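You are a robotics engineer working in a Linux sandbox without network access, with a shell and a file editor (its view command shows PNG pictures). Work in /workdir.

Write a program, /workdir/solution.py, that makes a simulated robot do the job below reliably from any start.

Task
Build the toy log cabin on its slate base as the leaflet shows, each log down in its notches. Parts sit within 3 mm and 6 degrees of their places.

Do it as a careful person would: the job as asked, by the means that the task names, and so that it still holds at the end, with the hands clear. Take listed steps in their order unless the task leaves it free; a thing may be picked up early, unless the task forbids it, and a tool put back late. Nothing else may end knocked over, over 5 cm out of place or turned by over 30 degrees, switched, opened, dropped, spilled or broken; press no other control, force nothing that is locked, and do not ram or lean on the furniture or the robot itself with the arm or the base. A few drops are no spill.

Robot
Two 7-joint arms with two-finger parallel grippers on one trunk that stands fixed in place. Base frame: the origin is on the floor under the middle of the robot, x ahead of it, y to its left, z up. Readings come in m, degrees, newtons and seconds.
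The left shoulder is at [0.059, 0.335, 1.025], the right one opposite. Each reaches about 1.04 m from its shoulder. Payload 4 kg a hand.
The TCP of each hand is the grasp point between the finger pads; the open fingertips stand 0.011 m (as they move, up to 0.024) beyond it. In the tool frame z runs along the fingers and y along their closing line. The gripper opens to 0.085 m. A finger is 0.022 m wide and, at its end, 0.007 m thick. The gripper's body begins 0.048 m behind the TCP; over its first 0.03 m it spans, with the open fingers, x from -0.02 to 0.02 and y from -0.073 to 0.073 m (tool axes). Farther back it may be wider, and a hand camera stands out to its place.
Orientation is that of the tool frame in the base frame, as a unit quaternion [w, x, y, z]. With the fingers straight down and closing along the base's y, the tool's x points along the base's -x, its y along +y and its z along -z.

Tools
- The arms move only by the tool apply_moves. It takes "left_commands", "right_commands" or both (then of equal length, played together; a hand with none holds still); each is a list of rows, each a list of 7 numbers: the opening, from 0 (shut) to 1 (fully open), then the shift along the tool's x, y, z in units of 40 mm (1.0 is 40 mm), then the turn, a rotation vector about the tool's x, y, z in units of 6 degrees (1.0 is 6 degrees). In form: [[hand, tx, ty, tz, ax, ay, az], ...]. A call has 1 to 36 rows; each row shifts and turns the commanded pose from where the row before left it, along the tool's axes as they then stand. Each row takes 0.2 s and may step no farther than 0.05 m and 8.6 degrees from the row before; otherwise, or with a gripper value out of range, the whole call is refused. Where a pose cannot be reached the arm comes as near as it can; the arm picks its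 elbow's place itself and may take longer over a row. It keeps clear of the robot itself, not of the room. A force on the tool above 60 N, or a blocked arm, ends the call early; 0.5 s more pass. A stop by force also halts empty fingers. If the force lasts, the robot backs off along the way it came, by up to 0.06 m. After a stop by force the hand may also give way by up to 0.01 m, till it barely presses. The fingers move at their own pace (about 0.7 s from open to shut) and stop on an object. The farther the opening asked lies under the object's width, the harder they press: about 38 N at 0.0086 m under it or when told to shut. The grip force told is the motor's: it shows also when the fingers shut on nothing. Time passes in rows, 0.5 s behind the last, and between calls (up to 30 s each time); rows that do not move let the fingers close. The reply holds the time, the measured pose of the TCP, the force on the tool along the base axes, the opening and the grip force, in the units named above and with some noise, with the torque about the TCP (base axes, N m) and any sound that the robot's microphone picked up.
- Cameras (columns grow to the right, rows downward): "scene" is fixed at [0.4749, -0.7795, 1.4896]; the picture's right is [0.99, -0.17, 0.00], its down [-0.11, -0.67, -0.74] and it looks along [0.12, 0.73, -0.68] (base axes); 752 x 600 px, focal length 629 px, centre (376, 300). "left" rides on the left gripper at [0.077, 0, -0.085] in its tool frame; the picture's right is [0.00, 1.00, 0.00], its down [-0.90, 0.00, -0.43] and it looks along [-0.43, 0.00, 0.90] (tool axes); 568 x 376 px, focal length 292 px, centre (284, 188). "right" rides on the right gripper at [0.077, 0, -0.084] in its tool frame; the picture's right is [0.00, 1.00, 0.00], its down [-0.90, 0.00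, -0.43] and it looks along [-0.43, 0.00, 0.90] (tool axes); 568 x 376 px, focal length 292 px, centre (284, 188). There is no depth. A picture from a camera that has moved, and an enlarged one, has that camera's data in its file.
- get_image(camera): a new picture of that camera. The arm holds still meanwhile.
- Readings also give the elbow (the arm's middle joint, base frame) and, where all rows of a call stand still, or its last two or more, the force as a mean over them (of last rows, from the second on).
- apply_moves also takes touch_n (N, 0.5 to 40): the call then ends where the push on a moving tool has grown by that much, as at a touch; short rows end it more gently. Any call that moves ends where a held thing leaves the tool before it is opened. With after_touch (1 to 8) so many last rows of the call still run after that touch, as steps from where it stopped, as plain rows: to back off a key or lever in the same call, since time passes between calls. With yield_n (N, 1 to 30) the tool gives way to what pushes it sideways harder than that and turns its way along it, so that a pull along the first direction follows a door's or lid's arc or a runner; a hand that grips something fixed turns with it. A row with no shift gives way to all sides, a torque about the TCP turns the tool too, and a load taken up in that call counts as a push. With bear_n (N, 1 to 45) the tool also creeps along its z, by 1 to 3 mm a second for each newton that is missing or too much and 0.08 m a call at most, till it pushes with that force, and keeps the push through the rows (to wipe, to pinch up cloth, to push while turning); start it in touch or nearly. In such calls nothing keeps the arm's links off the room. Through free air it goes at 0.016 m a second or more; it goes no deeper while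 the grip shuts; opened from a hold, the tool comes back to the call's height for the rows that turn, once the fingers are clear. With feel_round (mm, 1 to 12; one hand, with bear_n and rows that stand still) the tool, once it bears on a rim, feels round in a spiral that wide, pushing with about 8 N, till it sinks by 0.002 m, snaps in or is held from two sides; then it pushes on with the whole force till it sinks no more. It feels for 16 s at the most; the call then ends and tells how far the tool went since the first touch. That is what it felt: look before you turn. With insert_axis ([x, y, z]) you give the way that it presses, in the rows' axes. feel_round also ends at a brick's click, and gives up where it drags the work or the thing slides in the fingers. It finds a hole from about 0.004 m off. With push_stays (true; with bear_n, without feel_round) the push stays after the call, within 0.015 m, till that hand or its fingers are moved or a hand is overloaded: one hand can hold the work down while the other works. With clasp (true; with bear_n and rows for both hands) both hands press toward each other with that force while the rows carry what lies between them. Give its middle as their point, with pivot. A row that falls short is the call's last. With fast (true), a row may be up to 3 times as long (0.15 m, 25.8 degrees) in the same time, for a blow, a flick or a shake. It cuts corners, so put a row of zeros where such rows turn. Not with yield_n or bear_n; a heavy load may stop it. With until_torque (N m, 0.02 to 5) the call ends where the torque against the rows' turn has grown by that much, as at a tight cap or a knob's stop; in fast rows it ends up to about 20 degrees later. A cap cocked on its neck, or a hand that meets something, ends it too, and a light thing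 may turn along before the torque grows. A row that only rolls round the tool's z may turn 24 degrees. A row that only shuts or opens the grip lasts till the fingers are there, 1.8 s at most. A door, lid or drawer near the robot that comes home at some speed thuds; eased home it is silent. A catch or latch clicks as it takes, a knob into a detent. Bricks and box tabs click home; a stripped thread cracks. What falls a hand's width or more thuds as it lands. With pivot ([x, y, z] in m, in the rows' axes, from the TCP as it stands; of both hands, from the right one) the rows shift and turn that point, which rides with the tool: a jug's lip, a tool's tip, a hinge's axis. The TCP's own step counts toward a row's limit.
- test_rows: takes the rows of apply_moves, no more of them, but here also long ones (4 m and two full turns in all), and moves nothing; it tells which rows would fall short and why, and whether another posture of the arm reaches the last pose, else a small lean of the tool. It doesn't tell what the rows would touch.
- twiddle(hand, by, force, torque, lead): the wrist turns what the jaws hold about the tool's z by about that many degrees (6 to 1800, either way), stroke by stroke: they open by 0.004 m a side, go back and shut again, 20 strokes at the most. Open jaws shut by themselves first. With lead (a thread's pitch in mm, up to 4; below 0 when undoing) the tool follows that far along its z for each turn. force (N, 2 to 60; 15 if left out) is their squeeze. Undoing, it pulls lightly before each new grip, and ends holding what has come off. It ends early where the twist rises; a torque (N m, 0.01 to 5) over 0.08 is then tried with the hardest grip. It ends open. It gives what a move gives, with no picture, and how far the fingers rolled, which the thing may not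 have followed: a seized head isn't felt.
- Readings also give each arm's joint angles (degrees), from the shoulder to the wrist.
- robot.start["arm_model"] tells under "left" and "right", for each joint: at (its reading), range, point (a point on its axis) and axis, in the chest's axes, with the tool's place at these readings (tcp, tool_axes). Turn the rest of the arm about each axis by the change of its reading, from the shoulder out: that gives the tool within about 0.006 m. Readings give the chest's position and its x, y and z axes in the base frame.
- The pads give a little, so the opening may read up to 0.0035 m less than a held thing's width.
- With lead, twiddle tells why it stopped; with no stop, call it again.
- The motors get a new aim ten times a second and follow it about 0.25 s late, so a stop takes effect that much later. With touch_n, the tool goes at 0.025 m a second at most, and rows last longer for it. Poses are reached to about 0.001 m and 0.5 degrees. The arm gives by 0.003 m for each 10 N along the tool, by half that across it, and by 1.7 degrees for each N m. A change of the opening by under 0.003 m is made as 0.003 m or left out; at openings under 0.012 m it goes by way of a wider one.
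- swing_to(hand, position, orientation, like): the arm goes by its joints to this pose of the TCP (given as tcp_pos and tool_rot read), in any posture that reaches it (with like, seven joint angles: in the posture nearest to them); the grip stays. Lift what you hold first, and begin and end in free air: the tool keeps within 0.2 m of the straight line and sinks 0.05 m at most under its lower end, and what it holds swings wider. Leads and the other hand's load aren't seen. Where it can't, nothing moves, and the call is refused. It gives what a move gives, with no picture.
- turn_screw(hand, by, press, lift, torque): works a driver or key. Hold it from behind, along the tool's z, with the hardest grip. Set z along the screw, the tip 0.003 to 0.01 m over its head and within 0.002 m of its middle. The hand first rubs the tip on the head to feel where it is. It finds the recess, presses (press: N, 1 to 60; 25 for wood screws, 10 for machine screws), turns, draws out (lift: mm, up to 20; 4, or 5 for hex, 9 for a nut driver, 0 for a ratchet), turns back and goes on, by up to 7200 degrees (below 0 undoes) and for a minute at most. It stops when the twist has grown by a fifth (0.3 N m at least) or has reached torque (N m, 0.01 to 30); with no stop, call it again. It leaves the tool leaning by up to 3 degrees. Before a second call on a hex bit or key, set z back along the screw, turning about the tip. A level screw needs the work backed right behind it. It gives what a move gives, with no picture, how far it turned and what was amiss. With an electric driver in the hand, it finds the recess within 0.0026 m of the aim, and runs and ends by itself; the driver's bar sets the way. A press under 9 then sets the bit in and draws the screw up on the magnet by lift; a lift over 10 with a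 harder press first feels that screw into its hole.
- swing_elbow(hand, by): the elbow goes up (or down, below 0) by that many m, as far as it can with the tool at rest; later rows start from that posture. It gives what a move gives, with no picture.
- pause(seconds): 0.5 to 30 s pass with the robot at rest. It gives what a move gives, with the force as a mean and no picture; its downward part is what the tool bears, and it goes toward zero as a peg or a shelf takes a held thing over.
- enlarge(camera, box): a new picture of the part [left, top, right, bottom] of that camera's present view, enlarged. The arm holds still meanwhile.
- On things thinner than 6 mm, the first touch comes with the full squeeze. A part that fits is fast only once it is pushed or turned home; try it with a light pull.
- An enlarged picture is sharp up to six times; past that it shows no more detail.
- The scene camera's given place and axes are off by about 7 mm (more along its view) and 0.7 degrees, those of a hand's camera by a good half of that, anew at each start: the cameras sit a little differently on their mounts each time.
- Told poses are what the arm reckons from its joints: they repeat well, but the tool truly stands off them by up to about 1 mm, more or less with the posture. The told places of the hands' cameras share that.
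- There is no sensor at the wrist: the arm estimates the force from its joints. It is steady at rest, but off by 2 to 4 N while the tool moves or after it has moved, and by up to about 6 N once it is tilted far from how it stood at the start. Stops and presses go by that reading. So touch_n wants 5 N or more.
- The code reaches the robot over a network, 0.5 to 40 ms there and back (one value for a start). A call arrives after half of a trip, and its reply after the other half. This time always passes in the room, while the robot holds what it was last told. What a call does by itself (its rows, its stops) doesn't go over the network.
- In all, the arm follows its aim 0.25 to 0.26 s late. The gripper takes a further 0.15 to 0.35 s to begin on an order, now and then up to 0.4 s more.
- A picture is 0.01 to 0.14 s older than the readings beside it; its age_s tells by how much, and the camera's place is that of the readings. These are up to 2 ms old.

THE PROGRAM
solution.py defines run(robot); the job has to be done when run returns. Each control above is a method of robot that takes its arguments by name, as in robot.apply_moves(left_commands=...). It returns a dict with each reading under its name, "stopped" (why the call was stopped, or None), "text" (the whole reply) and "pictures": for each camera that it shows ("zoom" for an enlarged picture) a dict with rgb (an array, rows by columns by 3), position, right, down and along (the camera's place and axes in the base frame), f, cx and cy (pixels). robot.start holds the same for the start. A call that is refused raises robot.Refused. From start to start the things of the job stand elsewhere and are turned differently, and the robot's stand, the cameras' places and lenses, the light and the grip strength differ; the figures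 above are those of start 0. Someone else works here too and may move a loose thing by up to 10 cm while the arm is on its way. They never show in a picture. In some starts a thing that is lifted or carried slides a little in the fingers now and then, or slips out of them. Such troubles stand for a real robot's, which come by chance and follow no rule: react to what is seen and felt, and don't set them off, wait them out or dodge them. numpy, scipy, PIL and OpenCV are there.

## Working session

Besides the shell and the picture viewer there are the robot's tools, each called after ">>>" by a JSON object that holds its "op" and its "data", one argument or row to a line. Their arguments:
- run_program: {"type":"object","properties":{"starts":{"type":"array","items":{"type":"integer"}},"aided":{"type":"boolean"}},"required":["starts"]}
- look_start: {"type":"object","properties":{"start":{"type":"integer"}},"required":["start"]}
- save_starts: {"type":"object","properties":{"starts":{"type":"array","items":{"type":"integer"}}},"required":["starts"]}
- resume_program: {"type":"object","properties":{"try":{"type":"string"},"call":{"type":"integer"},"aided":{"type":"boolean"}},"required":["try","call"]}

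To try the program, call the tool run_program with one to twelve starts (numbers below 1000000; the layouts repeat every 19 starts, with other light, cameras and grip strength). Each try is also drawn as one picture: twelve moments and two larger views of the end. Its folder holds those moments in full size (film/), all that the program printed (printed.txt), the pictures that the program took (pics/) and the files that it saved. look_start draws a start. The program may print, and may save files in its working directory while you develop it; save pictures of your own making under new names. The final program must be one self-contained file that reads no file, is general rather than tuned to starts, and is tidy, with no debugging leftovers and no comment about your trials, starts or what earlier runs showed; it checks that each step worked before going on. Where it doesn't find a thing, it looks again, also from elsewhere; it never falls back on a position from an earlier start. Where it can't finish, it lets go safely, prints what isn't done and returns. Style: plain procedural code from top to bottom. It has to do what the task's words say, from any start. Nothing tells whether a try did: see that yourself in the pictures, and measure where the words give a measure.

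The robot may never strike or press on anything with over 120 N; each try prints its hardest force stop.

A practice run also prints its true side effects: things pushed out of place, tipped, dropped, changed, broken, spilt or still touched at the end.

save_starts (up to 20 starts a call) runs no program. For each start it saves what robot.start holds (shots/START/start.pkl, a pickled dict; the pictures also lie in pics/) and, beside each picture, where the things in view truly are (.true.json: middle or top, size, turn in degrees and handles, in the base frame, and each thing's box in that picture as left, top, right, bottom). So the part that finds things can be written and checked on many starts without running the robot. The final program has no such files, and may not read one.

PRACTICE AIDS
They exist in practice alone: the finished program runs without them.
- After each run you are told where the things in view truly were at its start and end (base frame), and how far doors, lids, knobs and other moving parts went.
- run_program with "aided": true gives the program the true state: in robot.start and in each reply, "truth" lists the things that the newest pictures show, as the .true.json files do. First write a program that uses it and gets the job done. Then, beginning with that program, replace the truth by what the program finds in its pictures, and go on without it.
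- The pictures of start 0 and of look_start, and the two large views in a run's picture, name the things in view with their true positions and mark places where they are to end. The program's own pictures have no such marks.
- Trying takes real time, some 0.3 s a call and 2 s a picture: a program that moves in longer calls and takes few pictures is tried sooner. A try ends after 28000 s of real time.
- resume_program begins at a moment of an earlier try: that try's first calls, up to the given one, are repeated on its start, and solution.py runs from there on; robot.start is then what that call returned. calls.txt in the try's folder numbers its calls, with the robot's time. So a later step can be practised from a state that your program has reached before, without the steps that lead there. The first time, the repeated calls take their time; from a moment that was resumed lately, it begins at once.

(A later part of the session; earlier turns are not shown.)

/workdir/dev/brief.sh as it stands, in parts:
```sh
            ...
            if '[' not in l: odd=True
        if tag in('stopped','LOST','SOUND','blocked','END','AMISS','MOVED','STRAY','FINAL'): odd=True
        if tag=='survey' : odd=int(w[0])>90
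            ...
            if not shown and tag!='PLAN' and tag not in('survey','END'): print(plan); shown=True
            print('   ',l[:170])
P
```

>>> {"op": "run_program", "data": {
  "starts": [1,2,5,7,8,10,11,12,13,14,15,16],
  "aided": true
}}

```text
start 1: the program ran to its end; ended at 778 s after 428 calls; force stops 0; side effects: none; picture: runs/016_start1/film.png
truly, at the start (base frame, m): slate base middle [0.718, 0.01, 0.754], turned -99.0 degrees; long log middle [0.775, 0.437, 0.752], turned -19.0 degrees; stub log middle [0.554, 0.183, 0.752], turned -94.0 degrees; stub log middle [0.561, 0.077, 0.752], turned -110.0 degrees; short log middle [0.541, 0.363, 0.752], turned -95.0 degrees; short log middle [0.607, 0.339, 0.752], turned -87.0 degrees; long log middle [0.838, 0.351, 0.752], turned -1.0 degrees; stub log middle [0.54, -0.02, 0.752], turned -86.0 degrees; stub log middle [0.529, -0.151, 0.752], turned -97.0 degrees; short log middle [0.536, -0.307, 0.752], turned -89.0 degrees; short log middle [0.599, -0.246, 0.752], turned -90.0 degrees; long log middle [0.75, 0.298, 0.752], turned -5.0 degrees; long log middle [0.754, 0.246, 0.752], turned 0.0 degrees; gable middle [0.737, -0.171, 0.768], turned -5.0 degrees; gable middle [0.727, -0.232, 0.768], turned 0.0 degrees; chimney middle [0.612, -0.394, 0.811], turned -17.0 degrees
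truly, at the end (base frame, m): slate base middle [0.718, 0.01, 0.754], turned -99.0 degrees; long log middle [0.767, 0.017, 0.816], turned -99.0 degrees; stub log middle [0.687, 0.095, 0.792], turned -99.0 degrees; stub log middle [0.686, 0.095, 0.768], turned -99.0 degrees; short log middle [0.731, 0.088, 0.804], turned -9.0 degrees; short log middle [0.731, 0.088, 0.78], turned -9.0 degrees; long log middle [0.678, 0.031, 0.816], turned -99.0 degrees; short log middle [0.712, -0.041, 0.804], turned -9.0 degrees; short log middle [0.711, -0.041, 0.78], turned -9.0 degrees; long log middle [0.766, 0.017, 0.792], turned -99.0 degrees; long log middle [0.765, 0.017, 0.768], turned -99.0 degrees; gable middle [0.73, 0.088, 0.844], turned -9.0 degrees; gable middle [0.71, -0.041, 0.844], turned -9.0 degrees; chimney middle [0.705, -0.077, 0.827], turned -99.0 degrees; roof panel middle [0.681, 0.03, 0.86], turned -99.0 degrees; roof panel middle [0.76, 0.018, 0.861], turned -99.0 degrees
The cabin is built, and all parts were seen in their places.

start 2: the program ran to its end; ended at 898 s after 485 calls; force stops 0; side effects: none; picture: runs/016_start2/film.png
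truly, at the start (base frame, m): slate base middle [0.709, 0.046, 0.754], turned -96.0 degrees; long log middle [0.812, 0.434, 0.752], turned 0.0 degrees; stub log middle [0.539, 0.178, 0.752], turned -83.0 degrees; stub log middle [0.533, 0.081, 0.752], turned -94.0 degrees; short log middle [0.557, 0.318, 0.752], turned -88.0 degrees; short log middle [0.61, 0.308, 0.752], turned -93.0 degrees; long log middle [0.79, 0.353, 0.752], turned 12.0 degrees; stub log middle [0.552, -0.001, 0.752], turned -81.0 degrees; stub log middle [0.545, -0.093, 0.752], turned -82.0 degrees; short log middle [0.529, -0.254, 0.752], turned -86.0 degrees; short log middle [0.614, -0.253, 0.752], turned -96.0 degrees; long log middle [0.756, 0.276, 0.752], turned 4.0 degrees; long log middle [0.759, 0.22, 0.752], turned -1.0 degrees; gable middle [0.791, -0.13, 0.768], turned -6.0 degrees; gable middle [0.769, -0.227, 0.768], turned 3.0 degrees; chimney middle [0.564, -0.446, 0.811], turned 9.0 degrees
truly, at the end (base frame, m): slate base middle [0.709, 0.046, 0.754], turned -96.0 degrees; long log middle [0.665, 0.067, 0.816], turned 84.0 degrees; stub log middle [0.673, 0.131, 0.768], turned -96.0 degrees; stub log middle [0.671, 0.13, 0.792], turned -96.0 degrees; short log middle [0.716, 0.126, 0.804], turned -6.0 degrees; short log middle [0.717, 0.126, 0.78], turned -6.0 degrees; long log middle [0.754, 0.058, 0.816], turned -96.0 degrees; long log middle [0.754, 0.057, 0.792], turned -96.0 degrees; long log middle [0.755, 0.057, 0.768], turned -96.0 degrees; gable middle [0.717, 0.128, 0.844], turned -6.0 degrees; gable middle [0.703, -0.002, 0.844], turned -6.0 degrees; chimney middle [0.7, -0.04, 0.827], turned -96.0 degrees; roof panel middle [0.671, 0.066, 0.86], turned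 -96.0 degrees; roof panel middle [0.749, 0.058, 0.861], turned -96.0 degrees
The cabin is built, and all parts were seen in their places.

start 5: the program ran to its end; ended at 4937 s after 1884 calls; force stops 34, the hardest at 89 N; side effects: none; picture: runs/016_start5/film.png
truly, at the start (base frame, m): slate base middle [0.71, 0.056, 0.754], turned -93.0 degrees; long log middle [0.861, 0.434, 0.752], turned 18.0 degrees; stub log middle [0.542, 0.169, 0.752], turned -100.0 degrees; stub log middle [0.57, 0.084, 0.752], turned -84.0 degrees; short log middle [0.559, 0.343, 0.752], turned -97.0 degrees; short log middle [0.618, 0.296, 0.752], turned -89.0 degrees; long log middle [0.77, 0.337, 0.752], turned 3.0 degrees; stub log middle [0.555, -0.019, 0.752], turned -98.0 degrees; stub log middle [0.557, -0.118, 0.752], turned -92.0 degrees; short log middle [0.537, -0.245, 0.752], turned -97.0 degrees; short log middle [0.603, -0.256, 0.752], turned -98.0 degrees; long log middle [0.768, 0.275, 0.752], turned -4.0 degrees; long log middle [0.765, 0.224, 0.752], turned -1.0 degrees; gable middle [0.835, -0.138, 0.768], turned 5.0 degrees; gable middle [0.731, -0.204, 0.768], turned 0.0 degrees; chimney middle [0.547, -0.406, 0.811], turned -8.0 degrees
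truly, at the end (base frame, m): slate base middle [0.71, 0.056, 0.754], turned -93.0 degrees; long log middle [0.663, 0.072, 0.816], turned -93.0 degrees; stub log middle [0.667, 0.138, 0.792], turned -93.0 degrees; stub log middle [0.668, 0.138, 0.768], turned -93.0 degrees; short log middle [0.711, 0.135, 0.804], turned 177.0 degrees; short log middle [0.712, 0.136, 0.78], turned -3.0 degrees; long log middle [0.752, 0.068, 0.816], turned -93.0 degrees; stub log middle [0.662, 0.007, 0.768], turned -93.0 degrees; stub log middle [0.661, 0.008, 0.792], turned -93.0 degrees; short log middle [0.705, 0.005, 0.804], turned 177.0 degrees; short log middle [0.706, 0.006, 0.78], turned 177.0 degrees; long log middle [0.754, 0.069, 0.792], turned -93.0 degrees; long log middle [0.755, 0.069, 0.768], turned -93.0 degrees; gable middle [0.781, 0.36, 0.768], turned 0.0 degrees; gable middle [0.692, 0.271, 0.768], turned 0.0 degrees; chimney middle [0.686, -0.114, 0.776], turned 87.0 degrees
Not built in: lower back long log, lower right stub log, lower left short log, lower right short log, upper back long log, upper left stub log, upper right stub log, upper left short log, upper right short log, top back long log, top front long log, left gable, right gable, stone chimney, back roof, front roof

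start 7: the program ran to its end; ended at 5899 s after 2360 calls; force stops 29, the hardest at 93 N; side effects: none; picture: runs/016_start7/film.png
truly, at the start (base frame, m): slate base middle [0.763, 0.029, 0.754], turned -71.0 degrees; long log middle [0.773, 0.439, 0.752], turned -8.0 degrees; stub log middle [0.553, 0.173, 0.752], turned -88.0 degrees; stub log middle [0.587, 0.073, 0.752], turned -104.0 degrees; short log middle [0.547, 0.377, 0.752], turned -83.0 degrees; short log middle [0.621, 0.375, 0.752], turned -90.0 degrees; long log middle [0.782, 0.37, 0.752], turned 7.0 degrees; stub log middle [0.551, -0.03, 0.752], turned -107.0 degrees; stub log middle [0.585, -0.13, 0.752], turned -61.0 degrees; short log middle [0.561, -0.267, 0.752], turned -86.0 degrees; short log middle [0.615, -0.275, 0.752], turned -89.0 degrees; long log middle [0.771, 0.29, 0.752], turned -6.0 degrees; long log middle [0.771, 0.223, 0.752], turned -3.0 degrees; gable middle [0.755, -0.164, 0.768], turned -8.0 degrees; gable middle [0.731, -0.228, 0.768], turned -4.0 degrees; chimney middle [0.572, -0.411, 0.811], turned 16.0 degrees
truly, at the end (base frame, m): slate base middle [0.78, 0.036, 0.754], turned -73.0 degrees; long log middle [0.864, 0.066, 0.787], turned -84.0 degrees; stub log middle [0.787, 0.081, 0.783], turned -133.0 degrees; stub log middle [0.77, 0.118, 0.774], turned -69.0 degrees; short log middle [0.698, 0.173, 0.753], turned -162.0 degrees; short log middle [0.86, 0.135, 0.778], turned -174.0 degrees; long log middle [0.75, 0.3, 0.752], turned -60.0 degrees; stub log middle [0.937, 0.087, 0.777], turned 95.0 degrees; stub log middle [0.781, 0.032, 0.768], turned -32.0 degrees; short log middle [0.893, -0.047, 0.769], turned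 -1.0 degrees; short log middle [0.902, 0.08, 0.783], turned -94.0 degrees; long log middle [0.976, 0.031, 0.767], turned -85.0 degrees; long log middle [0.819, 0.064, 0.768], turned -73.0 degrees; gable middle [0.69, 0.213, 0.753], turned 33.0 degrees; gable middle [0.763, -0.229, 0.753], turned 107.0 degrees; chimney middle [0.867, -0.169, 0.763], turned -135.0 degrees
Not built in: lower back long log, lower left stub log, lower right stub log, lower left short log, lower right short log, upper back long log, upper left stub log, upper right stub log, upper left short log, upper right short log, top back long log, top front long log, left gable, right gable, stone chimney, back roof, front roof

start 8: the program ran to its end; ended at 774 s after 425 calls; force stops 0; side effects: none; picture: runs/016_start8/film.png
truly, at the start (base frame, m): slate base middle [0.721, 0.052, 0.754], turned -96.0 degrees; long log middle [0.75, 0.452, 0.752], turned -16.0 degrees; stub log middle [0.552, 0.182, 0.752], turned -100.0 degrees; stub log middle [0.563, 0.062, 0.752], turned -74.0 degrees; short log middle [0.548, 0.316, 0.752], turned -92.0 degrees; short log middle [0.609, 0.308, 0.752], turned -91.0 degrees; long log middle [0.844, 0.355, 0.752], turned -8.0 degrees; stub log middle [0.572, -0.032, 0.752], turned -97.0 degrees; stub log middle [0.542, -0.114, 0.752], turned -96.0 degrees; short log middle [0.564, -0.261, 0.752], turned -87.0 degrees; short log middle [0.615, -0.265, 0.752], turned -91.0 degrees; long log middle [0.78, 0.294, 0.752], turned -1.0 degrees; long log middle [0.743, 0.223, 0.752], turned 0.0 degrees; gable middle [0.763, -0.147, 0.768], turned 11.0 degrees; gable middle [0.728, -0.218, 0.768], turned 7.0 degrees; chimney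 middle [0.57, -0.424, 0.811], turned 18.0 degrees
truly, at the end (base frame, m): slate base middle [0.721, 0.052, 0.754], turned -96.0 degrees; long log middle [0.766, 0.061, 0.816], turned -97.0 degrees; stub log middle [0.685, 0.136, 0.768], turned -96.0 degrees; stub log middle [0.67, 0.007, 0.768], turned -96.0 degrees; short log middle [0.729, 0.131, 0.804], turned -6.0 degrees; short log middle [0.729, 0.131, 0.78], turned -6.0 degrees; long log middle [0.677, 0.072, 0.816], turned -97.0 degrees; stub log middle [0.684, 0.136, 0.792], turned -96.0 degrees; stub log middle [0.67, 0.007, 0.792], turned -96.0 degrees; short log middle [0.714, 0.002, 0.804], turned -6.0 degrees; short log middle [0.714, 0.002, 0.78], turned -6.0 degrees; long log middle [0.766, 0.062, 0.792], turned -96.0 degrees; long log middle [0.766, 0.062, 0.768], turned -96.0 degrees; gable middle [0.712, 0.002, 0.844], turned -7.0 degrees; gable middle [0.729, 0.131, 0.844], turned -8.0 degrees; chimney middle [0.711, -0.035, 0.827], turned -96.0 degrees
The cabin is built, and all parts were seen in their places.

start 10: the program did not end by itself; ended at 3149 s after 1253 calls; force stops 3, the hardest at 94 N; side effects: none; picture: runs/016_start10/film.png
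truly, at the start (base frame, m): slate base middle [0.723, 0.042, 0.754], turned -74.0 degrees; long log middle [0.84, 0.429, 0.752], turned -14.0 degrees; stub log middle [0.559, 0.17, 0.752], turned -83.0 degrees; stub log middle [0.539, 0.068, 0.752], turned -75.0 degrees; short log middle [0.552, 0.311, 0.752], turned -96.0 degrees; short log middle [0.634, 0.354, 0.752], turned -87.0 degrees; long log middle [0.78, 0.344, 0.752], turned 5.0 degrees; stub log middle [0.549, -0.014, 0.752], turned -89.0 degrees; stub log middle [0.53, -0.116, 0.752], turned -100.0 degrees; short log middle [0.557, -0.257, 0.752], turned -84.0 degrees; short log middle [0.617, -0.299, 0.752], turned -90.0 degrees; long log middle [0.767, 0.284, 0.752], turned -1.0 degrees; long log middle [0.765, 0.224, 0.752], turned -1.0 degrees; gable middle [0.753, -0.169, 0.768], turned 4.0 degrees; gable middle [0.763, -0.226, 0.768], turned -1.0 degrees; chimney middle [0.552, -0.426, 0.811], turned 8.0 degrees
truly, at the end (base frame, m): slate base middle [0.723, 0.042, 0.754], turned -74.0 degrees; long log middle [0.677, 0.161, 0.8], turned -74.0 degrees; stub log middle [0.658, 0.107, 0.768], turned -69.0 degrees; stub log middle [0.665, 0.151, 0.777], turned -85.0 degrees; short log middle [0.725, 0.124, 0.795], turned -172.0 degrees; short log middle [0.716, 0.203, 0.768], turned -169.0 degrees; long log middle [0.751, 0.158, 0.815], turned -95.0 degrees; stub log middle [0.693, -0.017, 0.792], turned -75.0 degrees; stub log middle [0.692, -0.018, 0.768], turned -74.0 degrees; short log middle [0.73, 0.082, 0.809], turned -159.0 degrees; short log middle [0.736, -0.006, 0.78], turned -165.0 degrees; long log middle [0.773, 0.15, 0.796], turned -79.0 degrees; long log middle [0.763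, 0.068, 0.768], turned -75.0 degrees; gable middle [0.699, 0.247, 0.788], turned 20.0 degrees; gable middle [0.712, 0.198, 0.807], turned 52.0 degrees; chimney middle [0.773, -0.12, 0.776], turned 106.0 degrees

start 11: the program ran to its end; ended at 750 s after 404 calls; force stops 0; side effects: none; picture: runs/016_start11/film.png
truly, at the start (base frame, m): slate base middle [0.748, 0.04, 0.754], turned -85.0 degrees; long log middle [0.756, 0.422, 0.752], turned -11.0 degrees; stub log middle [0.527, 0.185, 0.752], turned -88.0 degrees; stub log middle [0.532, 0.063, 0.752], turned -97.0 degrees; short log middle [0.551, 0.377, 0.752], turned -99.0 degrees; short log middle [0.612, 0.332, 0.752], turned -92.0 degrees; long log middle [0.754, 0.346, 0.752], turned -4.0 degrees; stub log middle [0.533, -0.026, 0.752], turned -95.0 degrees; stub log middle [0.53, -0.132, 0.752], turned -93.0 degrees; short log middle [0.551, -0.264, 0.752], turned -104.0 degrees; short log middle [0.616, -0.262, 0.752], turned -93.0 degrees; long log middle [0.757, 0.283, 0.752], turned -2.0 degrees; long log middle [0.752, 0.227, 0.752], turned 6.0 degrees; gable middle [0.755, -0.158, 0.768], turned 5.0 degrees; gable middle [0.735, -0.235, 0.768], turned 0.0 degrees; chimney middle [0.585, -0.399, 0.811], turned 30.0 degrees
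truly, at the end (base frame, m): slate base middle [0.748, 0.04, 0.754], turned -85.0 degrees; long log middle [0.701, 0.051, 0.816], turned -84.0 degrees; stub log middle [0.696, 0.116, 0.768], turned -84.0 degrees; stub log middle [0.695, 0.116, 0.792], turned -85.0 degrees; short log middle [0.74, 0.12, 0.804], turned -175.0 degrees; short log middle [0.741, 0.12, 0.78], turned -175.0 degrees; long log middle [0.791, 0.06, 0.816], turned -84.0 degrees; stub log middle [0.708, -0.014, 0.768], turned -85.0 degrees; stub log middle [0.708, -0.013, 0.792], turned -84.0 degrees; short log middle [0.753, -0.009, 0.78], turned -175.0 degrees; short log middle [0.753, -0.009, 0.804], turned 6.0 degrees; long log middle [0.791, 0.06, 0.792], turned -85.0 degrees; long log middle [0.791, 0.059, 0.768], turned -85.0 degrees; gable middle [0.738, 0.12, 0.844], turned 6.0 degrees; gable middle [0.753, -0.01, 0.844], turned 7.0 degrees; chimney middle [0.756, -0.046, 0.827], turned -84.0 degrees
The cabin is built, and all parts were seen in their places.

start 12: the program ran to its end; ended at 1681 s after 891 calls; force stops 0; side effects: none; picture: runs/016_start12/film.png
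truly, at the start (base frame, m): slate base middle [0.758, 0.036, 0.754], turned -106.0 degrees; long log middle [0.765, 0.401, 0.752], turned -5.0 degrees; stub log middle [0.545, 0.175, 0.752], turned -111.0 degrees; stub log middle [0.563, 0.076, 0.752], turned -105.0 degrees; short log middle [0.568, 0.341, 0.752], turned -91.0 degrees; short log middle [0.615, 0.347, 0.752], turned -89.0 degrees; long log middle [0.765, 0.348, 0.752], turned 2.0 degrees; stub log middle [0.547, -0.013, 0.752], turned -71.0 degrees; stub log middle [0.54, -0.113, 0.752], turned -91.0 degrees; short log middle [0.542, -0.263, 0.752], turned -85.0 degrees; short log middle [0.614, -0.304, 0.752], turned -85.0 degrees; long log middle [0.751, 0.271, 0.752], turned 0.0 degrees; long log middle [0.749, 0.221, 0.752], turned 3.0 degrees; gable middle [0.735, -0.174, 0.768], turned -2.0 degrees; gable middle [0.773, -0.236, 0.768], turned -1.0 degrees; chimney middle [0.608, -0.439, 0.811], turned -9.0 degrees
truly, at the end (base frame, m): slate base middle [0.758, 0.036, 0.754], turned -106.0 degrees; long log middle [0.72, 0.062, 0.816], turned 74.0 degrees; stub log middle [0.737, 0.124, 0.792], turned -106.0 degrees; stub log middle [0.737, 0.125, 0.768], turned -106.0 degrees; short log middle [0.78, 0.113, 0.804], turned -16.0 degrees; short log middle [0.78, 0.112, 0.78], turned -16.0 degrees; long log middle [0.807, 0.037, 0.816], turned 74.0 degrees; stub log middle [0.701, -0.001, 0.768], turned -106.0 degrees; stub log middle [0.702, -0.001, 0.792], turned -105.0 degrees; short log middle [0.745, -0.013, 0.804], turned -16.0 degrees; short log middle [0.745, -0.013, 0.78], turned -16.0 degrees; long log middle [0.806, 0.037, 0.792], turned 74.0 degrees; long log middle [0.805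, 0.037, 0.768], turned -106.0 degrees; gable middle [0.781, 0.111, 0.844], turned -16.0 degrees; gable middle [0.745, -0.013, 0.844], turned -16.0 degrees; chimney middle [0.734, -0.049, 0.827], turned -105.0 degrees
The cabin is built, and all parts were seen in their places.

start 13: the program ran to its end; ended at 790 s after 447 calls; force stops 0; side effects: none; picture: runs/016_start13/film.png
truly, at the start (base frame, m): slate base middle [0.701, 0.048, 0.754], turned -94.0 degrees; long log middle [0.853, 0.428, 0.752], turned 4.0 degrees; stub log middle [0.54, 0.161, 0.752], turned -82.0 degrees; stub log middle [0.532, 0.072, 0.752], turned -95.0 degrees; short log middle [0.546, 0.326, 0.752], turned -101.0 degrees; short log middle [0.616, 0.358, 0.752], turned -94.0 degrees; long log middle [0.79, 0.34, 0.752], turned -2.0 degrees; stub log middle [0.567, -0.018, 0.752], turned -94.0 degrees; stub log middle [0.56, -0.167, 0.752], turned -90.0 degrees; short log middle [0.53, -0.31, 0.752], turned -88.0 degrees; short log middle [0.62, -0.253, 0.752], turned -85.0 degrees; long log middle [0.762, 0.279, 0.752], turned 4.0 degrees; long log middle [0.777, 0.22, 0.752], turned -2.0 degrees; gable middle [0.776, -0.151, 0.768], turned 3.0 degrees; gable middle [0.775, -0.229, 0.768], turned 6.0 degrees; chimney middle [0.603, -0.417, 0.811], turned -34.0 degrees
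truly, at the end (base frame, m): slate base middle [0.701, 0.048, 0.754], turned -94.0 degrees; long log middle [0.658, 0.067, 0.816], turned -94.0 degrees; short log middle [0.706, 0.128, 0.78], turned 176.0 degrees; short log middle [0.707, 0.128, 0.804], turned 175.0 degrees; long log middle [0.747, 0.06, 0.816], turned -94.0 degrees; stub log middle [0.653, 0.002, 0.768], turned -94.0 degrees; stub log middle [0.654, 0.002, 0.792], turned -94.0 degrees; short log middle [0.698, -0.002, 0.804], turned -5.0 degrees; short log middle [0.698, -0.001, 0.78], turned -4.0 degrees; long log middle [0.747, 0.06, 0.792], turned 86.0 degrees; long log middle [0.747, 0.061, 0.768], turned -93.0 degrees; gable middle [0.706, 0.129, 0.844], turned -5.0 degrees; gable middle [0.697, -0.001, 0.844], turned -4.0 degrees; chimney middle [0.696, -0.039, 0.827], turned -94.0 degrees; roof panel middle [0.662, 0.066, 0.861], turned -94.0 degrees; roof panel middle [0.741, 0.061, 0.861], turned -94.0 degrees
The cabin is built, and all parts were seen in their places.

start 14: the program ran to its end; ended at 590 s after 329 calls; force stops 0; side effects: none; picture: runs/016_start14/film.png
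truly, at the start (base frame, m): slate base middle [0.703, 0.057, 0.754], turned -89.0 degrees; long log middle [0.808, 0.428, 0.752], turned -17.0 degrees; stub log middle [0.538, 0.2, 0.752], turned -91.0 degrees; stub log middle [0.532, 0.103, 0.752], turned -98.0 degrees; short log middle [0.534, 0.365, 0.752], turned -85.0 degrees; short log middle [0.589, 0.32, 0.752], turned -88.0 degrees; long log middle [0.779, 0.35, 0.752], turned -4.0 degrees; stub log middle [0.557, 0.001, 0.752], turned -102.0 degrees; stub log middle [0.573, -0.085, 0.752], turned -98.0 degrees; short log middle [0.537, -0.259, 0.752], turned -81.0 degrees; short log middle [0.617, -0.287, 0.752], turned -72.0 degrees; long log middle [0.749, 0.286, 0.752], turned -9.0 degrees; long log middle [0.765, 0.224, 0.752], turned -1.0 degrees; gable middle [0.702, -0.131, 0.768], turned 17.0 degrees; gable middle [0.761, -0.204, 0.768], turned -5.0 degrees; chimney middle [0.532, -0.419, 0.811], turned 4.0 degrees
truly, at the end (base frame, m): slate base middle [0.703, 0.057, 0.754], turned -89.0 degrees; long log middle [0.659, 0.072, 0.816], turned -89.0 degrees; stub log middle [0.658, 0.137, 0.792], turned -89.0 degrees; short log middle [0.703, 0.138, 0.804], turned 1.0 degrees; short log middle [0.702, 0.137, 0.78], turned 1.0 degrees; long log middle [0.749, 0.073, 0.816], turned -89.0 degrees; stub log middle [0.659, 0.007, 0.768], turned -89.0 degrees; stub log middle [0.659, 0.007, 0.792], turned -89.0 degrees; short log middle [0.704, 0.008, 0.804], turned 1.0 degrees; short log middle [0.704, 0.008, 0.78], turned 1.0 degrees; long log middle [0.748, 0.073, 0.792], turned -89.0 degrees; long log middle [0.749, 0.073, 0.768], turned -89.0 degrees; gable middle [0.703, 0.137, 0.844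], turned 1.0 degrees; gable middle [0.704, 0.008, 0.844], turned 1.0 degrees; chimney middle [0.705, -0.03, 0.827], turned -89.0 degrees; roof panel middle [0.664, 0.072, 0.86], turned -89.0 degrees
The cabin is built, and all parts were seen in their places.

start 15: the program ran to its end; ended at 7662 s after 2709 calls; force stops 27, the hardest at 83 N; side effects: none; picture: runs/016_start15/film.png
truly, at the start (base frame, m): slate base middle [0.757, 0.009, 0.754], turned -88.0 degrees; long log middle [0.766, 0.423, 0.752], turned -6.0 degrees; stub log middle [0.539, 0.159, 0.752], turned -95.0 degrees; stub log middle [0.605, 0.11, 0.752], turned -91.0 degrees; short log middle [0.562, 0.376, 0.752], turned -86.0 degrees; short log middle [0.627, 0.316, 0.752], turned -89.0 degrees; long log middle [0.768, 0.356, 0.752], turned 9.0 degrees; stub log middle [0.61, 0.0, 0.752], turned -115.0 degrees; stub log middle [0.574, -0.095, 0.752], turned -104.0 degrees; short log middle [0.547, -0.25, 0.752], turned -90.0 degrees; short log middle [0.607, -0.281, 0.752], turned -80.0 degrees; long log middle [0.781, 0.283, 0.752], turned 4.0 degrees; long log middle [0.732, 0.197, 0.752], turned -8.0 degrees; gable middle [0.749, -0.157, 0.768], turned 1.0 degrees; gable middle [0.784, -0.229, 0.768], turned 1.0 degrees; chimney middle [0.592, -0.434, 0.811], turned 33.0 degrees
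truly, at the end (base frame, m): slate base middle [0.812, 0.015, 0.754], turned -86.0 degrees; long log middle [0.709, -0.037, 0.776], turned 167.0 degrees; stub log middle [0.782, 0.038, 0.768], turned -109.0 degrees; short log middle [0.847, -0.175, 0.768], turned -8.0 degrees; short log middle [0.779, 0.163, 0.753], turned -177.0 degrees; long log middle [0.864, -0.246, 0.778], turned -112.0 degrees; stub log middle [0.771, -0.038, 0.768], turned -85.0 degrees; stub log middle [0.798, -0.081, 0.769], turned -166.0 degrees; short log middle [0.84, -0.201, 0.763], turned 173.0 degrees; short log middle [0.81, -0.113, 0.769], turned 0.0 degrees; long log middle [0.901, -0.143, 0.764], turned -103.0 degrees; long log middle [0.633, 0.245, 0.752], turned 150.0 degrees; gable middle [0.829, -0.138, 0.767], turned -1.0 degrees; gable middle [0.722, -0.191, 0.766], turned 35.0 degrees; chimney middle [0.775, -0.278, 0.762], turned -127.0 degrees; roof panel middle [0.663, 0.031, 0.748], turned -87.0 degrees
Not built in: lower back long log, lower left stub log, lower right stub log, lower left short log, lower right short log, upper back long log, upper left stub log, upper right stub log, upper left short log, upper right short log, top back long log, top front long log, left gable, right gable, stone chimney, back roof, front roof

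start 16: the program ran to its end; ended at 675 s after 374 calls; force stops 0; side effects: none; picture: runs/016_start16/film.png
truly, at the start (base frame, m): slate base middle [0.703, 0.009, 0.754], turned -95.0 degrees; long log middle [0.836, 0.446, 0.752], turned 19.0 degrees; stub log middle [0.589, 0.2, 0.752], turned -65.0 degrees; stub log middle [0.562, 0.097, 0.752], turned -97.0 degrees; short log middle [0.533, 0.329, 0.752], turned -91.0 degrees; short log middle [0.6, 0.357, 0.752], turned -102.0 degrees; long log middle [0.747, 0.342, 0.752], turned 0.0 degrees; stub log middle [0.529, -0.009, 0.752], turned -77.0 degrees; stub log middle [0.548, -0.14, 0.752], turned -86.0 degrees; short log middle [0.556, -0.311, 0.752], turned -98.0 degrees; short log middle [0.622, -0.283, 0.752], turned -90.0 degrees; long log middle [0.753, 0.288, 0.752], turned -1.0 degrees; long log middle [0.73, 0.207, 0.752], turned 7.0 degrees; gable middle [0.75, -0.163, 0.768], turned 0.0 degrees; gable middle [0.751, -0.218, 0.768], turned -4.0 degrees; chimney middle [0.59, -0.445, 0.811], turned -17.0 degrees
truly, at the end (base frame, m): slate base middle [0.703, 0.009, 0.754], turned -95.0 degrees; long log middle [0.659, 0.028, 0.816], turned -94.0 degrees; stub log middle [0.664, 0.093, 0.792], turned -94.0 degrees; stub log middle [0.663, 0.093, 0.768], turned -94.0 degrees; short log middle [0.709, 0.089, 0.804], turned -4.0 degrees; short log middle [0.709, 0.089, 0.78], turned 176.0 degrees; long log middle [0.749, 0.021, 0.816], turned -94.0 degrees; stub log middle [0.654, -0.037, 0.768], turned -95.0 degrees; stub log middle [0.655, -0.037, 0.792], turned -94.0 degrees; short log middle [0.699, -0.04, 0.804], turned 176.0 degrees; short log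 middle [0.699, -0.04, 0.78], turned -5.0 degrees; long log middle [0.749, 0.021, 0.792], turned -94.0 degrees; long log middle [0.749, 0.021, 0.768], turned -94.0 degrees; gable middle [0.708, 0.089, 0.844], turned -5.0 degrees; gable middle [0.697, -0.04, 0.844], turned -5.0 degrees; chimney middle [0.696, -0.077, 0.827], turned -94.0 degrees
The cabin is built, and all parts were seen in their places.
```

```bash
cd /workdir && sed -i "s/'AMISS','MOVED','STRAY','FINAL'/'AMISS','MOVED','STRAY','FINAL','AGAIN','NO','ASIDE'/; s/print('   ',l\[:170\])/print('   ',l[:150])/" dev/brief.sh && for s in 5 7 10 15; do dev/brief.sh 016_start$s | head -28; done
```

```text
== 016_start5
288 PLAN upper left short log left
     318 seat upper left short log [-1.9 -0.9 0.0 -0.0 -0.0 0.2] worst 0.68
     318 AMISS upper left short log
     367 survey {} 0.7395
367 PLAN upper left short log left
     396 AMISS upper left short log
     446 survey {} 0.7397
658 PLAN back roof right 10.6 [6.
     691 seat back roof [-0.5 -3.4 0.3 0.2 -0.4 -0.8] worst 1.15
     691 AMISS back roof
     745 AMISS upper back long log [-0.6 0.1 0.0 -0.0 0.2 0.4] #74
     745 survey {'long log': 2} 0.7397
     774 stopped stopped in row 26 (left hand): the force on the tool passed its limit at 84 N (the readings are from after the stop); the commanded pose 
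     778 stopped stopped in row 18 (left hand): the force on the tool passed its limit at 70 N (the readings are from after the stop); the commanded pose 
     782 stopped stopped in row 16 (left hand): the arm was blocked (hand on something outside); the commanded pose is now the measured one
     782 STRAY long log [ 0.38  0.42  0.45  0.38 -0.49] 0.30 [1010.0 66.6 768.9 16.1 -125.5 115.7] #75
     794 stopped stopped in row 18 (left hand): the force on the tool passed its limit at 89 N (the readings are from after the stop); the commanded pose 
     798 stopped stopped in row 19 (left hand): the force on the tool passed its limit at 71 N (the readings are from after the stop); the commanded pose 
     802 stopped stopped in row 16 (left hand): the arm was blocked (hand on something outside); the commanded pose is now the measured one
     802 STRAY long log [ 0.39  0.43  0.38  0.47 -0.49] 0.30 [1007.7 69.4 772.5 -1.6 -150.5 -83.4] #76
     813 stopped stopped in row 19 (left hand): the force on the tool passed its limit at 71 N (the readings are from after the stop); the commanded pose 
     817 stopped stopped in row 19 (left hand): the force on the tool passed its limit at 70 N (the readings are from after the stop); the commanded pose 
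     821 stopped stopped in row 15 (left hand): the force on the tool passed its limit at 60 N (the readings are from after the stop); the commanded pose 
     821 STRAY long log [ 0.43  0.45  0.48  0.43 -0.49] 0.34 [993.0 67.5 772.2 -33.2 -29.5 -171.6] #77
     835 stopped stopped in row 21 (left hand): the force on the tool passed its limit at 70 N (the readings are from after the stop); the commanded pose 
     839 stopped stopped in row 19 (left hand): the force on the tool passed its limit at 65 N (the readings are from after the stop); the commanded pose 
     843 stopped stopped in row 18 (left hand): the arm was blocked (hand on something outside); the commanded pose is now the measured one
== 016_start7
511 PLAN back roof right 7.2 [6.
     535 AGAIN
     541 AGAIN
     546 AGAIN
     551 ASIDE roof [805.6 60.0 852.3 -4.6 27.7 19.0]
     608 survey {'roof': 1} 0.7397
     633 stopped stopped in row 22 (left hand): the force on the tool passed its limit at 61 N (the readings are from after the stop); the commanded pose 
     637 stopped stopped in row 13 (left hand): the arm was blocked (hand on something outside); the commanded pose is now the measured one
     641 stopped stopped in row 13 (left hand): the force on the tool passed its limit at 61 N (the readings are from after the stop); the commanded pose 
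     641 STRAY roof [ 0.41  0.41  0.88  0.16  0.15  0.89 -0.81] 0.76 [900.0 103.7 759.6 178.5 9.6 2.7] #66
641 PLAN back roof right 20.5 [6.
     672 AGAIN
     677 AGAIN
     682 AGAIN
     687 ASIDE roof [805.7 58.7 853.9 -38.9 -6.8 -156.7]
     742 AMISS right gable [-4.3 3.1 -0.0 -0.1 -0.0 0.3] #72
     742 AMISS left gable [-2.8 3.6 -0.1 0.0 0.0 0.3] #73
     742 AMISS top front long log [-2.8 -2.5 -0.1 -0.0 0.0 0.5] #74
     742 AMISS top back long log [2.4 2.4 -0.2 -0.0 -0.1 0.6] #75
     742 AMISS upper right short log [2.3 -1.8 0.0 0.0 -0.1 0.4] #76
     742 survey {'roof': 2} 0.7397
     769 stopped stopped in row 22 (left hand): the force on the tool passed its limit at 64 N (the readings are from after the stop); the commanded pose 
     772 stopped stopped in row 12 (left hand): the force on the tool passed its limit at 60 N (the readings are from after the stop); the commanded pose 
     775 stopped stopped in row 13 (left hand): the force on the tool passed its limit at 63 N (the readings are from after the stop); the commanded pose 
     775 STRAY roof [ 0.43  0.24  0.34  0.3   0.22  0.65 -0.73] 0.62 [898.1 103.5 753.7 -9.0 162.4 2.0] #77
     784 stopped stopped in row 16 (left hand): the force on the tool passed its limit at 60 N (the readings are from after the stop); the commanded pose 
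     788 stopped stopped in row 14 (left hand): the arm was blocked (hand on something outside); the commanded pose is now the measured one
== 016_start10
97 PLAN lower left stub log left
     102 pre 0.00 tool [0.2 0.2 0.1 0.0 -0.1 0.0] part [-0.0 -0.1 -0.0 0.0 0.0 -0.0] #5
     151 survey {} 0.7404
322 PLAN upper right stub log right
     351 AMISS upper right stub log
     404 survey {} 0.7402
404 PLAN upper right stub log right
     432 AMISS upper right stub log
     483 survey {} 0.7401
511 PLAN upper left short log left
     532 load 29 0.76 0.91 tool [0.1 -0.1 0.1 0.1 -0.0 0.0] grip [-0.1 -0.1 -0.0 0.4 0.9 0.5] #43
729 PLAN back roof right 5.7 [6.
     762 seat back roof [2.3 0.9 0.6 -0.3 -0.3 0.4] worst 1.34
     762 AMISS back roof
     817 AMISS right gable [3.0 1.5 0.1 -0.0 -0.0 0.3] #75
     817 AMISS top back long log [-0.9 2.0 0.0 -0.0 -0.1 0.5] #76
     817 AMISS lower back long log [-0.7 0.9 -0.0 0.0 -0.0 0.3] #77
     817 survey {'long log': 3, 'short log': 3} 0.7404
     853 STRAY long log [ 0.38  0.33  0.31  0.31 -0.8  -0.74  0.45] 0.51 [765.6 71.8 784.3 -103.8 76.9 -30.7] #78
     871 STRAY long log [ 0.21  0.3   0.32  0.28  0.35 -0.78  0.43] 0.56 [765.3 71.6 785.0 128.0 -90.0 -24.3] #79
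     888 STRAY long log [ 0.22  0.2  -0.77  0.32 -0.78  0.29 -0.54] 0.27 [737.4 59.1 831.8 -127.6 30.5 69.8] #80
     907 STRAY long log [-0.78  0.22 -0.81 -0.79 -0.74  0.22  0.43] 0.51 [764.7 71.5 786.4 -99.8 72.0 -40.3] #81
     922 stopped stopped in row 20 (left hand): the force on the tool passed its limit at 94 N (the readings are from after the stop); the commanded pose 
     926 stopped stopped in row 17 (left hand): the force on the tool passed its limit at 60 N (the readings are from after the stop); the commanded pose 
     932 stopped stopped in row 3 (left hand): the force on the tool passed its limit at 80 N (the readings are from after the stop); the commanded pose i
     932 STRAY long log [-0.75  0.22  0.43 -0.76 -0.8  -0.77 -0.58] 0.25 [993.3 16.0 763.4 -17.7 -147.2 -72.4] #82
     954 STRAY long log [-0.76 -0.8   0.22 -0.76 -0.82  0.22  0.42] 0.40 [764.3 70.4 779.8 68.0 -49.2 -60.2] #83
== 016_start15
331 PLAN upper right short log right
     342 pre 0.01 tool [0.2 0.5 0.7 0.0 0.1 0.0] part [-2.1 -1.4 -0.0 -0.0 -0.0 -2.3] #37
     396 survey {} 0.7402
428 PLAN top back long log left
     460 AMISS top back long log
     513 survey {} 0.7402
691 PLAN front roof right 1.3 [6.
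     751 AMISS lower back long log [0.7 -6.1 0.0 -0.0 -0.1 -1.2] #76
751 PLAN lower back long log left
     773 ASIDE roof [778.2 271.3 740.5 0.1 -0.1 30.3]
     834 survey {'stub log': 1} 0.7401
     855 stopped stopped in row 33 (left hand): the force on the tool passed its limit at 76 N (the readings are from after the stop); the commanded pose 
     860 stopped stopped in row 4 (left hand): the arm was blocked (hand on something outside); the commanded pose is now the measured one
     865 stopped stopped in row 19 (left hand): the force on the tool passed its limit at 66 N (the readings are from after the stop); the commanded pose 
     865 STRAY stub log [ 0.49  0.76  0.46  0.42  0.37  0.46 -0.18] 0.30 [1018.6 55.1 864.9 -160.3 17.6 6.6] #78
     877 stopped stopped in row 18 (left hand): the force on the tool passed its limit at 63 N (the readings are from after the stop); the commanded pose 
     881 stopped stopped in row 16 (left hand): the force on the tool passed its limit at 69 N (the readings are from after the stop); the commanded pose 
     885 stopped stopped in row 18 (left hand): the force on the tool passed its limit at 63 N (the readings are from after the stop); the commanded pose 
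     885 STRAY stub log [ 0.61  0.37  0.72  0.62  0.64  0.59 -0.18] 0.66 [972.6 144.4 757.8 128.1 46.7 -20.1] #79
     897 stopped stopped in row 19 (left hand): the arm was blocked (hand on something outside); the commanded pose is now the measured one
     902 stopped stopped in row 17 (left hand): the arm was blocked (hand on something outside); the commanded pose is now the measured one
     906 stopped stopped in row 18 (left hand): the force on the tool passed its limit at 65 N (the readings are from after the stop); the commanded pose 
     906 STRAY stub log [ 0.34  0.37  0.28  0.41  0.64  0.45 -0.18] 0.59 [966.1 156.7 773.3 30.9 -43.4 -114.3] #80
906 PLAN lower back long log left
     912 pre 0.28 tool [2.2 1.1 -1.2 0.0 0.1 -0.3] part [0.5 0.1 3.2 1.8 -1.5 -1.6] #81
     968 AMISS stone chimney [-2.8 1.0 0.3 -0.3 -0.3 -1.0] #82
     968 survey {'long log': 4, 'short log': 4, 'stub log': 2, 'roof': 1, 'gable': 2, 'chimney': 1} 0.7402Traceback (most recent call last):
  File "<stdin>", line 25, in <module>
BrokenPipeError: [Errno 32] Broken pipe
Traceback (most recent call last):
  File "<stdin>", line 25, in <module>
BrokenPipeError: [Errno 32] Broken pipe
```

```bash
cd /workdir && sh() { awk -v a=$2 -v b=$3 '$1>=a && $1<=b' runs/016_start$1/notes.txt | grep -v -E '~detect|~check|~STATE|~short' | sed 's/stopped in row.*asked.*/touch-stop/' | cut -c1-150; echo; }; sh 5 670 691; sh 7 520 551; sh 10 740 762
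```

```text
 670 grip 0.0121 [-2.8, -0.6, 2.4] [0.3 -0.3 0.6 0.0 0.1 0.5] 
 675 short [4.1 1.3 -2.0 0.6 -0.1 0.2] [33.2, 54.1, -15.7, 42.0, 29.0, 69.8, -50.5] 
 676 load 1 0.88 0.92 tool [-0.3 -0.6 0.1 0.0 0.0 -0.0] grip [1.1 0.1 0.2 -0.0 -0.4 -0.3] #70
 679 load 1 0.88 0.95 tool [-1.0 -0.6 -0.1 -0.0 0.0 -0.0] grip [-0.0 -0.0 0.0 0.0 0.0 -0.0] #71
 681 ready [-2.1  0.7 11.4] [33.6, 74.0, -5.6, 6.6, 15.7, 84.5, -37.0] 
 682 touch [-2.5  0.3  4.5] [0.3, 0.0, 0.2] 
 683 touch [-0.2  0.7  3.9] [-1.9, 0.5, 0.6] 
 684 touch [-0.5  0.3  1.9] [0.0, -0.9, 0.2] 
 684 touch [-0.3  1.   0.4] [1.0, -1.4, 2.1] 
 685 held [-1.2 1.5 0.2 0.6 0.0 -0.0] [0.1, -0.8, 1.0] 
 685 seated 0.87 [-1.5 0.5 0.0 0.3 -0.1 -0.2] tool [-0.7 -0.6 -0.3 -0.0 0.0 -0.0] #72
 687 centre [-0.6 -0.1  0.9] [-0.6, -0.3, -0.5] 
 691 seat back roof [-0.5 -3.4 0.3 0.2 -0.4 -0.8] worst 1.15 
 691 confirm 0.94 #73
 691 AMISS back roof 

 522 grip 0.012 [-0.1, -1.7, -0.8] [-0.4 -0.2 0.5 0.1 0.1 0.3] 
 526 load 1 0.89 0.92 tool [-0.8 -0.2 -0.1 0.1 0.0 -0.0] grip [-1.1 -0.0 -0.6 0.0 -0.1 -0.1] #62
 530 short [8.1 0.1 -49.0 0.0 0.2 0.3] [29.3, 70.8, 9.1, 2.2, -5.6, 85.0, -9.6] 
 531 short [1.9 0.3 -9.5 0.1 0.3 0.3] [29.7, 70.6, 9.6, 10.0, -6.1, 77.4, -9.1] 
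 532 load 1 0.91 0.90 tool [-0.6 -0.2 -0.2 0.1 0.0 -0.0] grip [-0.0 0.0 0.0 -0.0 0.0 -0.0] #63
 534 short [7.2 -0.8 -9.8 0.2 2.8 0.1] [29.1, 74.6, 10.9, 2.2, -7.6, 82.1, -9.6] 
 535 short [1.3 -0.1 -5.2 -0.0 1.7 0.1] [29.2, 74.9, 11.6, 2.5, -8.3, 82.6, -9.6] 
 535 short [-0.8 1.1 -3.3 0.1 1.4 0.1] [29.0, 75.6, 11.5, 1.2, -8.4, 83.7, -9.6] 
 535 AGAIN 
 537 load 1 0.91 0.94 tool [-0.4 -0.3 -0.3 0.1 0.1 -0.0] grip [-0.0 -0.0 0.0 0.0 -0.1 -0.0] #64
 539 short [8.3 -0.8 -9.8 -0.0 2.9 0.1] [29.7, 74.4, 41.5, 2.1, -38.3, 82.7, -8.7] 
 540 short [1.9 0.5 -3.4 -0.1 1.9 0.2] [29.7, 74.9, 43.2, 2.1, -40.1, 83.5, -8.7] 
 541 short [-0.8 -0.2 -2.8 0.1 1.4 -0.3] [29.5, 75.1, 43.0, 1.7, -40.3, 84.1, -8.4] 
 541 AGAIN 
 543 load 1 0.90 0.94 tool [0.1 -0.3 -0.3 0.1 0.1 -0.1] grip [0.0 -0.0 -0.0 0.1 -0.0 0.0] #65
 544 short [8.2 -0.0 -9.2 0.4 3.0 -0.1] [30.6, 74.6, 73.0, 2.3, -69.2, 83.6, -9.2] 
 545 short [1.6 0.6 -4.7 0.4 1.9 -0.2] [30.7, 74.9, 72.7, 2.5, -69.2, 84.4, -9.1] 
 546 short [-0.2 0.6 -3.9 0.3 1.5 -0.1] [30.6, 75.0, 73.2, 2.3, -69.6, 84.7, -9.2] 
 546 AGAIN 
 550 ~stopped touch-stop
 551 ASIDE roof [805.6 60.0 852.3 -4.6 27.7 19.0] 

 744 load 1 0.90 0.92 tool [-0.7 -0.6 -0.4 0.1 0.0 -0.0] grip [1.0 -0.2 -0.1 0.0 0.2 0.1] #71
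 748 load 1 0.89 0.97 tool [-0.9 -0.4 -0.4 0.1 0.0 -0.0] grip [-0.0 -0.0 0.0 0.1 0.0 0.0] #72
 751 ready [-2.2  0.  11.7] [28.4, 72.1, -31.9, 14.1, 37.2, 78.2, -20.1] 
 752 touch [-2.1 -0.6  5.1] [-1.2, 0.5, 0.0] 
 752 touch [-0.3 -0.4  4.2] [-2.2, -0.3, 0.3] 
 754 touch [0.4 0.4 1.7] [-0.3, -0.8, 0.1] 
 755 touch [0.2 0.1 0.7] [-1.1, -1.5, 2.1] 
 756 held [-1.0 0.0 1.1 0.3 0.4 0.4] [-1.3, -1.4, 1.3] 
 756 seated 0.87 [-1.9 -0.3 0.7 0.2 0.2 0.4] tool [-1.2 0.0 0.1 0.0 0.1 0.0] #73
 757 centre [0.2 0.1 0.5] [-0.7, -1.2, 0.5] 
 762 seat back roof [2.3 0.9 0.6 -0.3 -0.3 0.4] worst 1.34 
 762 confirm 0.92 #74
 762 AMISS back roof 
```

```bash
cd /workdir && sh() { awk -v a=$2 -v b=$3 '$1>=a && $1<=b' runs/016_start$1/notes.txt | grep -v -E '~detect|~check|~STATE|~short' | sed 's/stopped in row.*asked.*/touch-stop/' | cut -c1-150; echo; }; sh 5 303 318; sh 10 338 351; sh 15 446 460; for s in 1 2 8 11 12 13 14 16; do dev/brief.sh 016_start$s | grep -v -E 'survey|END' | cut -c1-110; done
```

```text
 303 grip 0.0268 [1.0, 0.2, -1.0] [0.4 -0.5 -0.2 0.2 -0.0 -0.0] 
 308 load 1 0.84 0.91 tool [0.5 -0.3 0.6 -0.1 -0.1 -0.1] grip [1.3 0.1 -0.7 1.2 -0.0 0.3] #34
 310 ready [-0.1  0.6 10.1] [17.4, 48.5, -2.7, 77.4, 12.1, 35.2, -25.2] 
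 311 ~stopped touch-stop
 311 touch [ 0.6  0.6 -0.1] [1.2, 0.8, 0.6] 
 312 held [-0.1 0.7 -0.1 0.3 -0.2 0.2] [1.0, 0.9, 0.4] 
 312 seated 0.90 [-1.3 0.1 -0.0 0.0 -0.0 0.2] tool [0.8 -0.3 0.4 -0.1 -0.1 -0.0] #35
 314 centre [-0.3 -0.   0.2] [1.3, 1.6, 0.0] 
 318 seat upper left short log [-1.9 -0.9 0.0 -0.0 -0.0 0.2] worst 0.68 
 318 confirm 0.93 #36
 318 AMISS upper left short log 

 339 grip 0.064 [-1.1, -1.7, 3.5] [0.6 -0.5 -0.1 0.1 -0.3 0.3] 
 342 load 1 0.87 0.95 tool [-0.1 -0.1 -0.4 0.1 -0.1 0.0] grip [0.0 1.7 -1.1 -0.6 0.0 -0.2] #31
 345 ready [-0.4 -0.1 10.3] [11.5, 67.6, -47.6, 50.1, 49.6, 68.5, -33.9] 
 346 touch [-0.5  0.2 -0.1] [-2.6, 0.5, 4.5] 
 347 held [-0.0 -0.6 0.4 -0.1 -0.3 -0.7] [-1.7, 0.4, 1.7] 
 347 seated 0.90 [0.6 -1.3 0.0 0.0 -0.0 -0.6] tool [-0.2 0.1 -0.5 0.1 -0.1 0.0] #32
 351 seat upper right stub log [-0.8 1.8 0.1 0.0 -0.0 -0.8] worst 0.67 
 351 confirm 0.97 #33
 351 AMISS upper right stub log 

 450 load 1 0.94 0.94 tool [0.1 0.6 -0.3 0.0 -0.0 -0.0] grip [0.4 0.1 -0.4 -1.2 0.4 0.5] #43
 454 ready [-0.2  0.  10.2] [4.4, 70.3, -45.6, 39.5, 32.9, 57.4, 62.3] 
 455 touch [ 0.1 -0.1 -0.2] [-0.1, 2.0, 3.2] 
 456 held [-0.7 -0.0 -0.1 0.1 0.1 0.7] [0.2, 2.3, 2.2] 
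 456 seated 0.97 [-1.7 0.3 0.1 -0.0 0.0 0.7] tool [0.2 0.6 -0.1 0.0 -0.0 -0.0] #44
 460 seat top back long log [-1.8 0.3 0.1 -0.0 0.0 0.6] worst 0.62 
 460 confirm 0.96 #45
 460 AMISS top back long log 

== 016_start1
490 PLAN back roof right 4.6 [6.
     523 seat back roof [2.3 -0.3 0.8 -0.1 -0.2 0.1] worst 0.81
     523 AMISS back roof
574 PLAN back roof left 2.3 [6.
     620 seat back roof [2.3 -0.6 0.8 -0.1 -0.1 0.3] worst 0.82
     620 AMISS back roof
670 PLAN back roof left 2.3 [6.
     707 seat back roof [1.8 -0.7 0.7 -0.1 -0.4 0.1] worst 1.00
== 016_start2
234 PLAN upper left stub log left
     261 seat upper left stub log [-1.2 -1.7 0.1 0.1 -0.0 0.0] worst 0.70
     261 AMISS upper left stub log
338 PLAN upper right stub log left
     345 blocked [0.3 0.6 -5.7 0.0 -0.2 -0.0]
572 PLAN right gable right 0.9 [6.
     604 AMISS right gable
655 PLAN right gable right 0.1 [6.
     685 seat right gable [-1.8 1.0 -0.0 -0.0 0.1 0.9] worst 0.88
     685 AMISS right gable
735 PLAN right gable right 0.1 [6.
     766 seat right gable [-1.6 1.3 -0.0 -0.0 0.0 0.7] worst 0.87
== 016_start8
501 PLAN front roof right 2.0 [6.
     533 AMISS front roof
584 PLAN front roof left 0.2 [6.
     621 AGAIN
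     630 AGAIN
     638 AGAIN
     648 ASIDE roof [717.4 301.2 740.8 0.2 0.4 0.1]
== 016_start11
154 PLAN lower left short log left
     174 load 10 0.75 0.92 tool [0.6 -0.6 0.0 0.0 -0.1 -0.0] grip [0.1 0.1 0.3 1.6 -0.6 0.4] #14
355 PLAN top back long log left
     371 stopped stopped in row 4 (left hand): the held thing left the tool; the commanded pose is now the mea
     371 LOST 0.0
514 PLAN right gable right 0.8 [6.
     526 stopped stopped in row 5 (right hand): the held thing left the tool; the commanded pose is now the me
     526 LOST 0.0
== 016_start12
231 PLAN upper left stub log left
     253 AMISS upper left stub log
517 PLAN right gable right 0.9 [6.
     533 stopped stopped in row 8 (right hand): the held thing left the tool; the commanded pose is now the me
     533 LOST 0.0
648 PLAN back roof right 22.1 [6.
     683 seat back roof [2.2 0.1 0.5 -0.2 -0.1 0.1] worst 0.76
     683 AMISS back roof
733 PLAN back roof left 3.1 [6.
     775 seat back roof [3.0 -0.1 0.7 -0.2 -0.3 0.5] worst 1.09
     775 AMISS back roof
     825 AMISS right gable [3.6 0.5 0.0 0.4 0.0 0.5] #76
825 PLAN right gable left 3.1 [6.
     852 ASIDE roof [777.6 330.3 741.4 -0.1 0.3 -30.0]
944 PLAN back roof left 4.1 [6.
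     982 seat back roof [1.9 -1.0 0.6 0.0 -0.3 -0.2] worst 0.73
     982 AMISS back roof
1032 PLAN back roof left 3.1 [6.
    1071 seat back roof [2.6 -0.1 0.8 -0.2 -0.2 0.3] worst 1.05
    1071 AMISS back roof
    1121 AMISS right gable [3.1 0.1 0.1 0.5 0.0 0.0] #92
1121 PLAN right gable left 3.1 [6.
    1149 ASIDE roof [779.1 330.4 741.6 0.0 0.7 -29.5]
1242 PLAN back roof left 4.1 [6.
    1283 seat back roof [2.6 -0.7 0.6 -0.1 -0.3 -0.2] worst 0.91
    1283 AMISS back roof
    1334 AMISS left gable [3.1 -0.4 0.0 0.2 0.0 0.2] #103
1334 PLAN left gable left 3.1 [6.
    1362 ASIDE roof [780.2 329.9 742.3 -0.2 0.4 -29.5]
    1418 AMISS right gable [2.9 0.2 0.1 0.3 -0.1 -0.2] #105
1418 PLAN left gable right 5.5 [4.1
    1451 ASIDE gable [689.5 -179.7 740.8 -0.0 0.1 -30.2]
== 016_start13
155 PLAN lower left short log left
     165 pre 0.40 tool [-1.1 0.9 2.2 -0.1 0.0 -0.3] part [-4.7 0.8 0.1 -0.0 0.0 0.5] #13
467 PLAN top front long log left
     481 stopped stopped in row 11 (left hand): the held thing left the tool; the commanded pose is now the me
     481 LOST 0.0
681 PLAN back roof right 11.4 [6.
     701 load 1 0.88 0.87 tool [-1.0 -0.0 -0.0 -0.0 -0.0 -0.0] grip [2.0 0.1 -6.3 0.3 3.9 -0.7] #64
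== 016_start14
== 016_start16
310 PLAN upper right short log right
     326 stopped stopped in row 6 (right hand): the held thing left the tool; the commanded pose is now the me
     326 LOST 0.0
```

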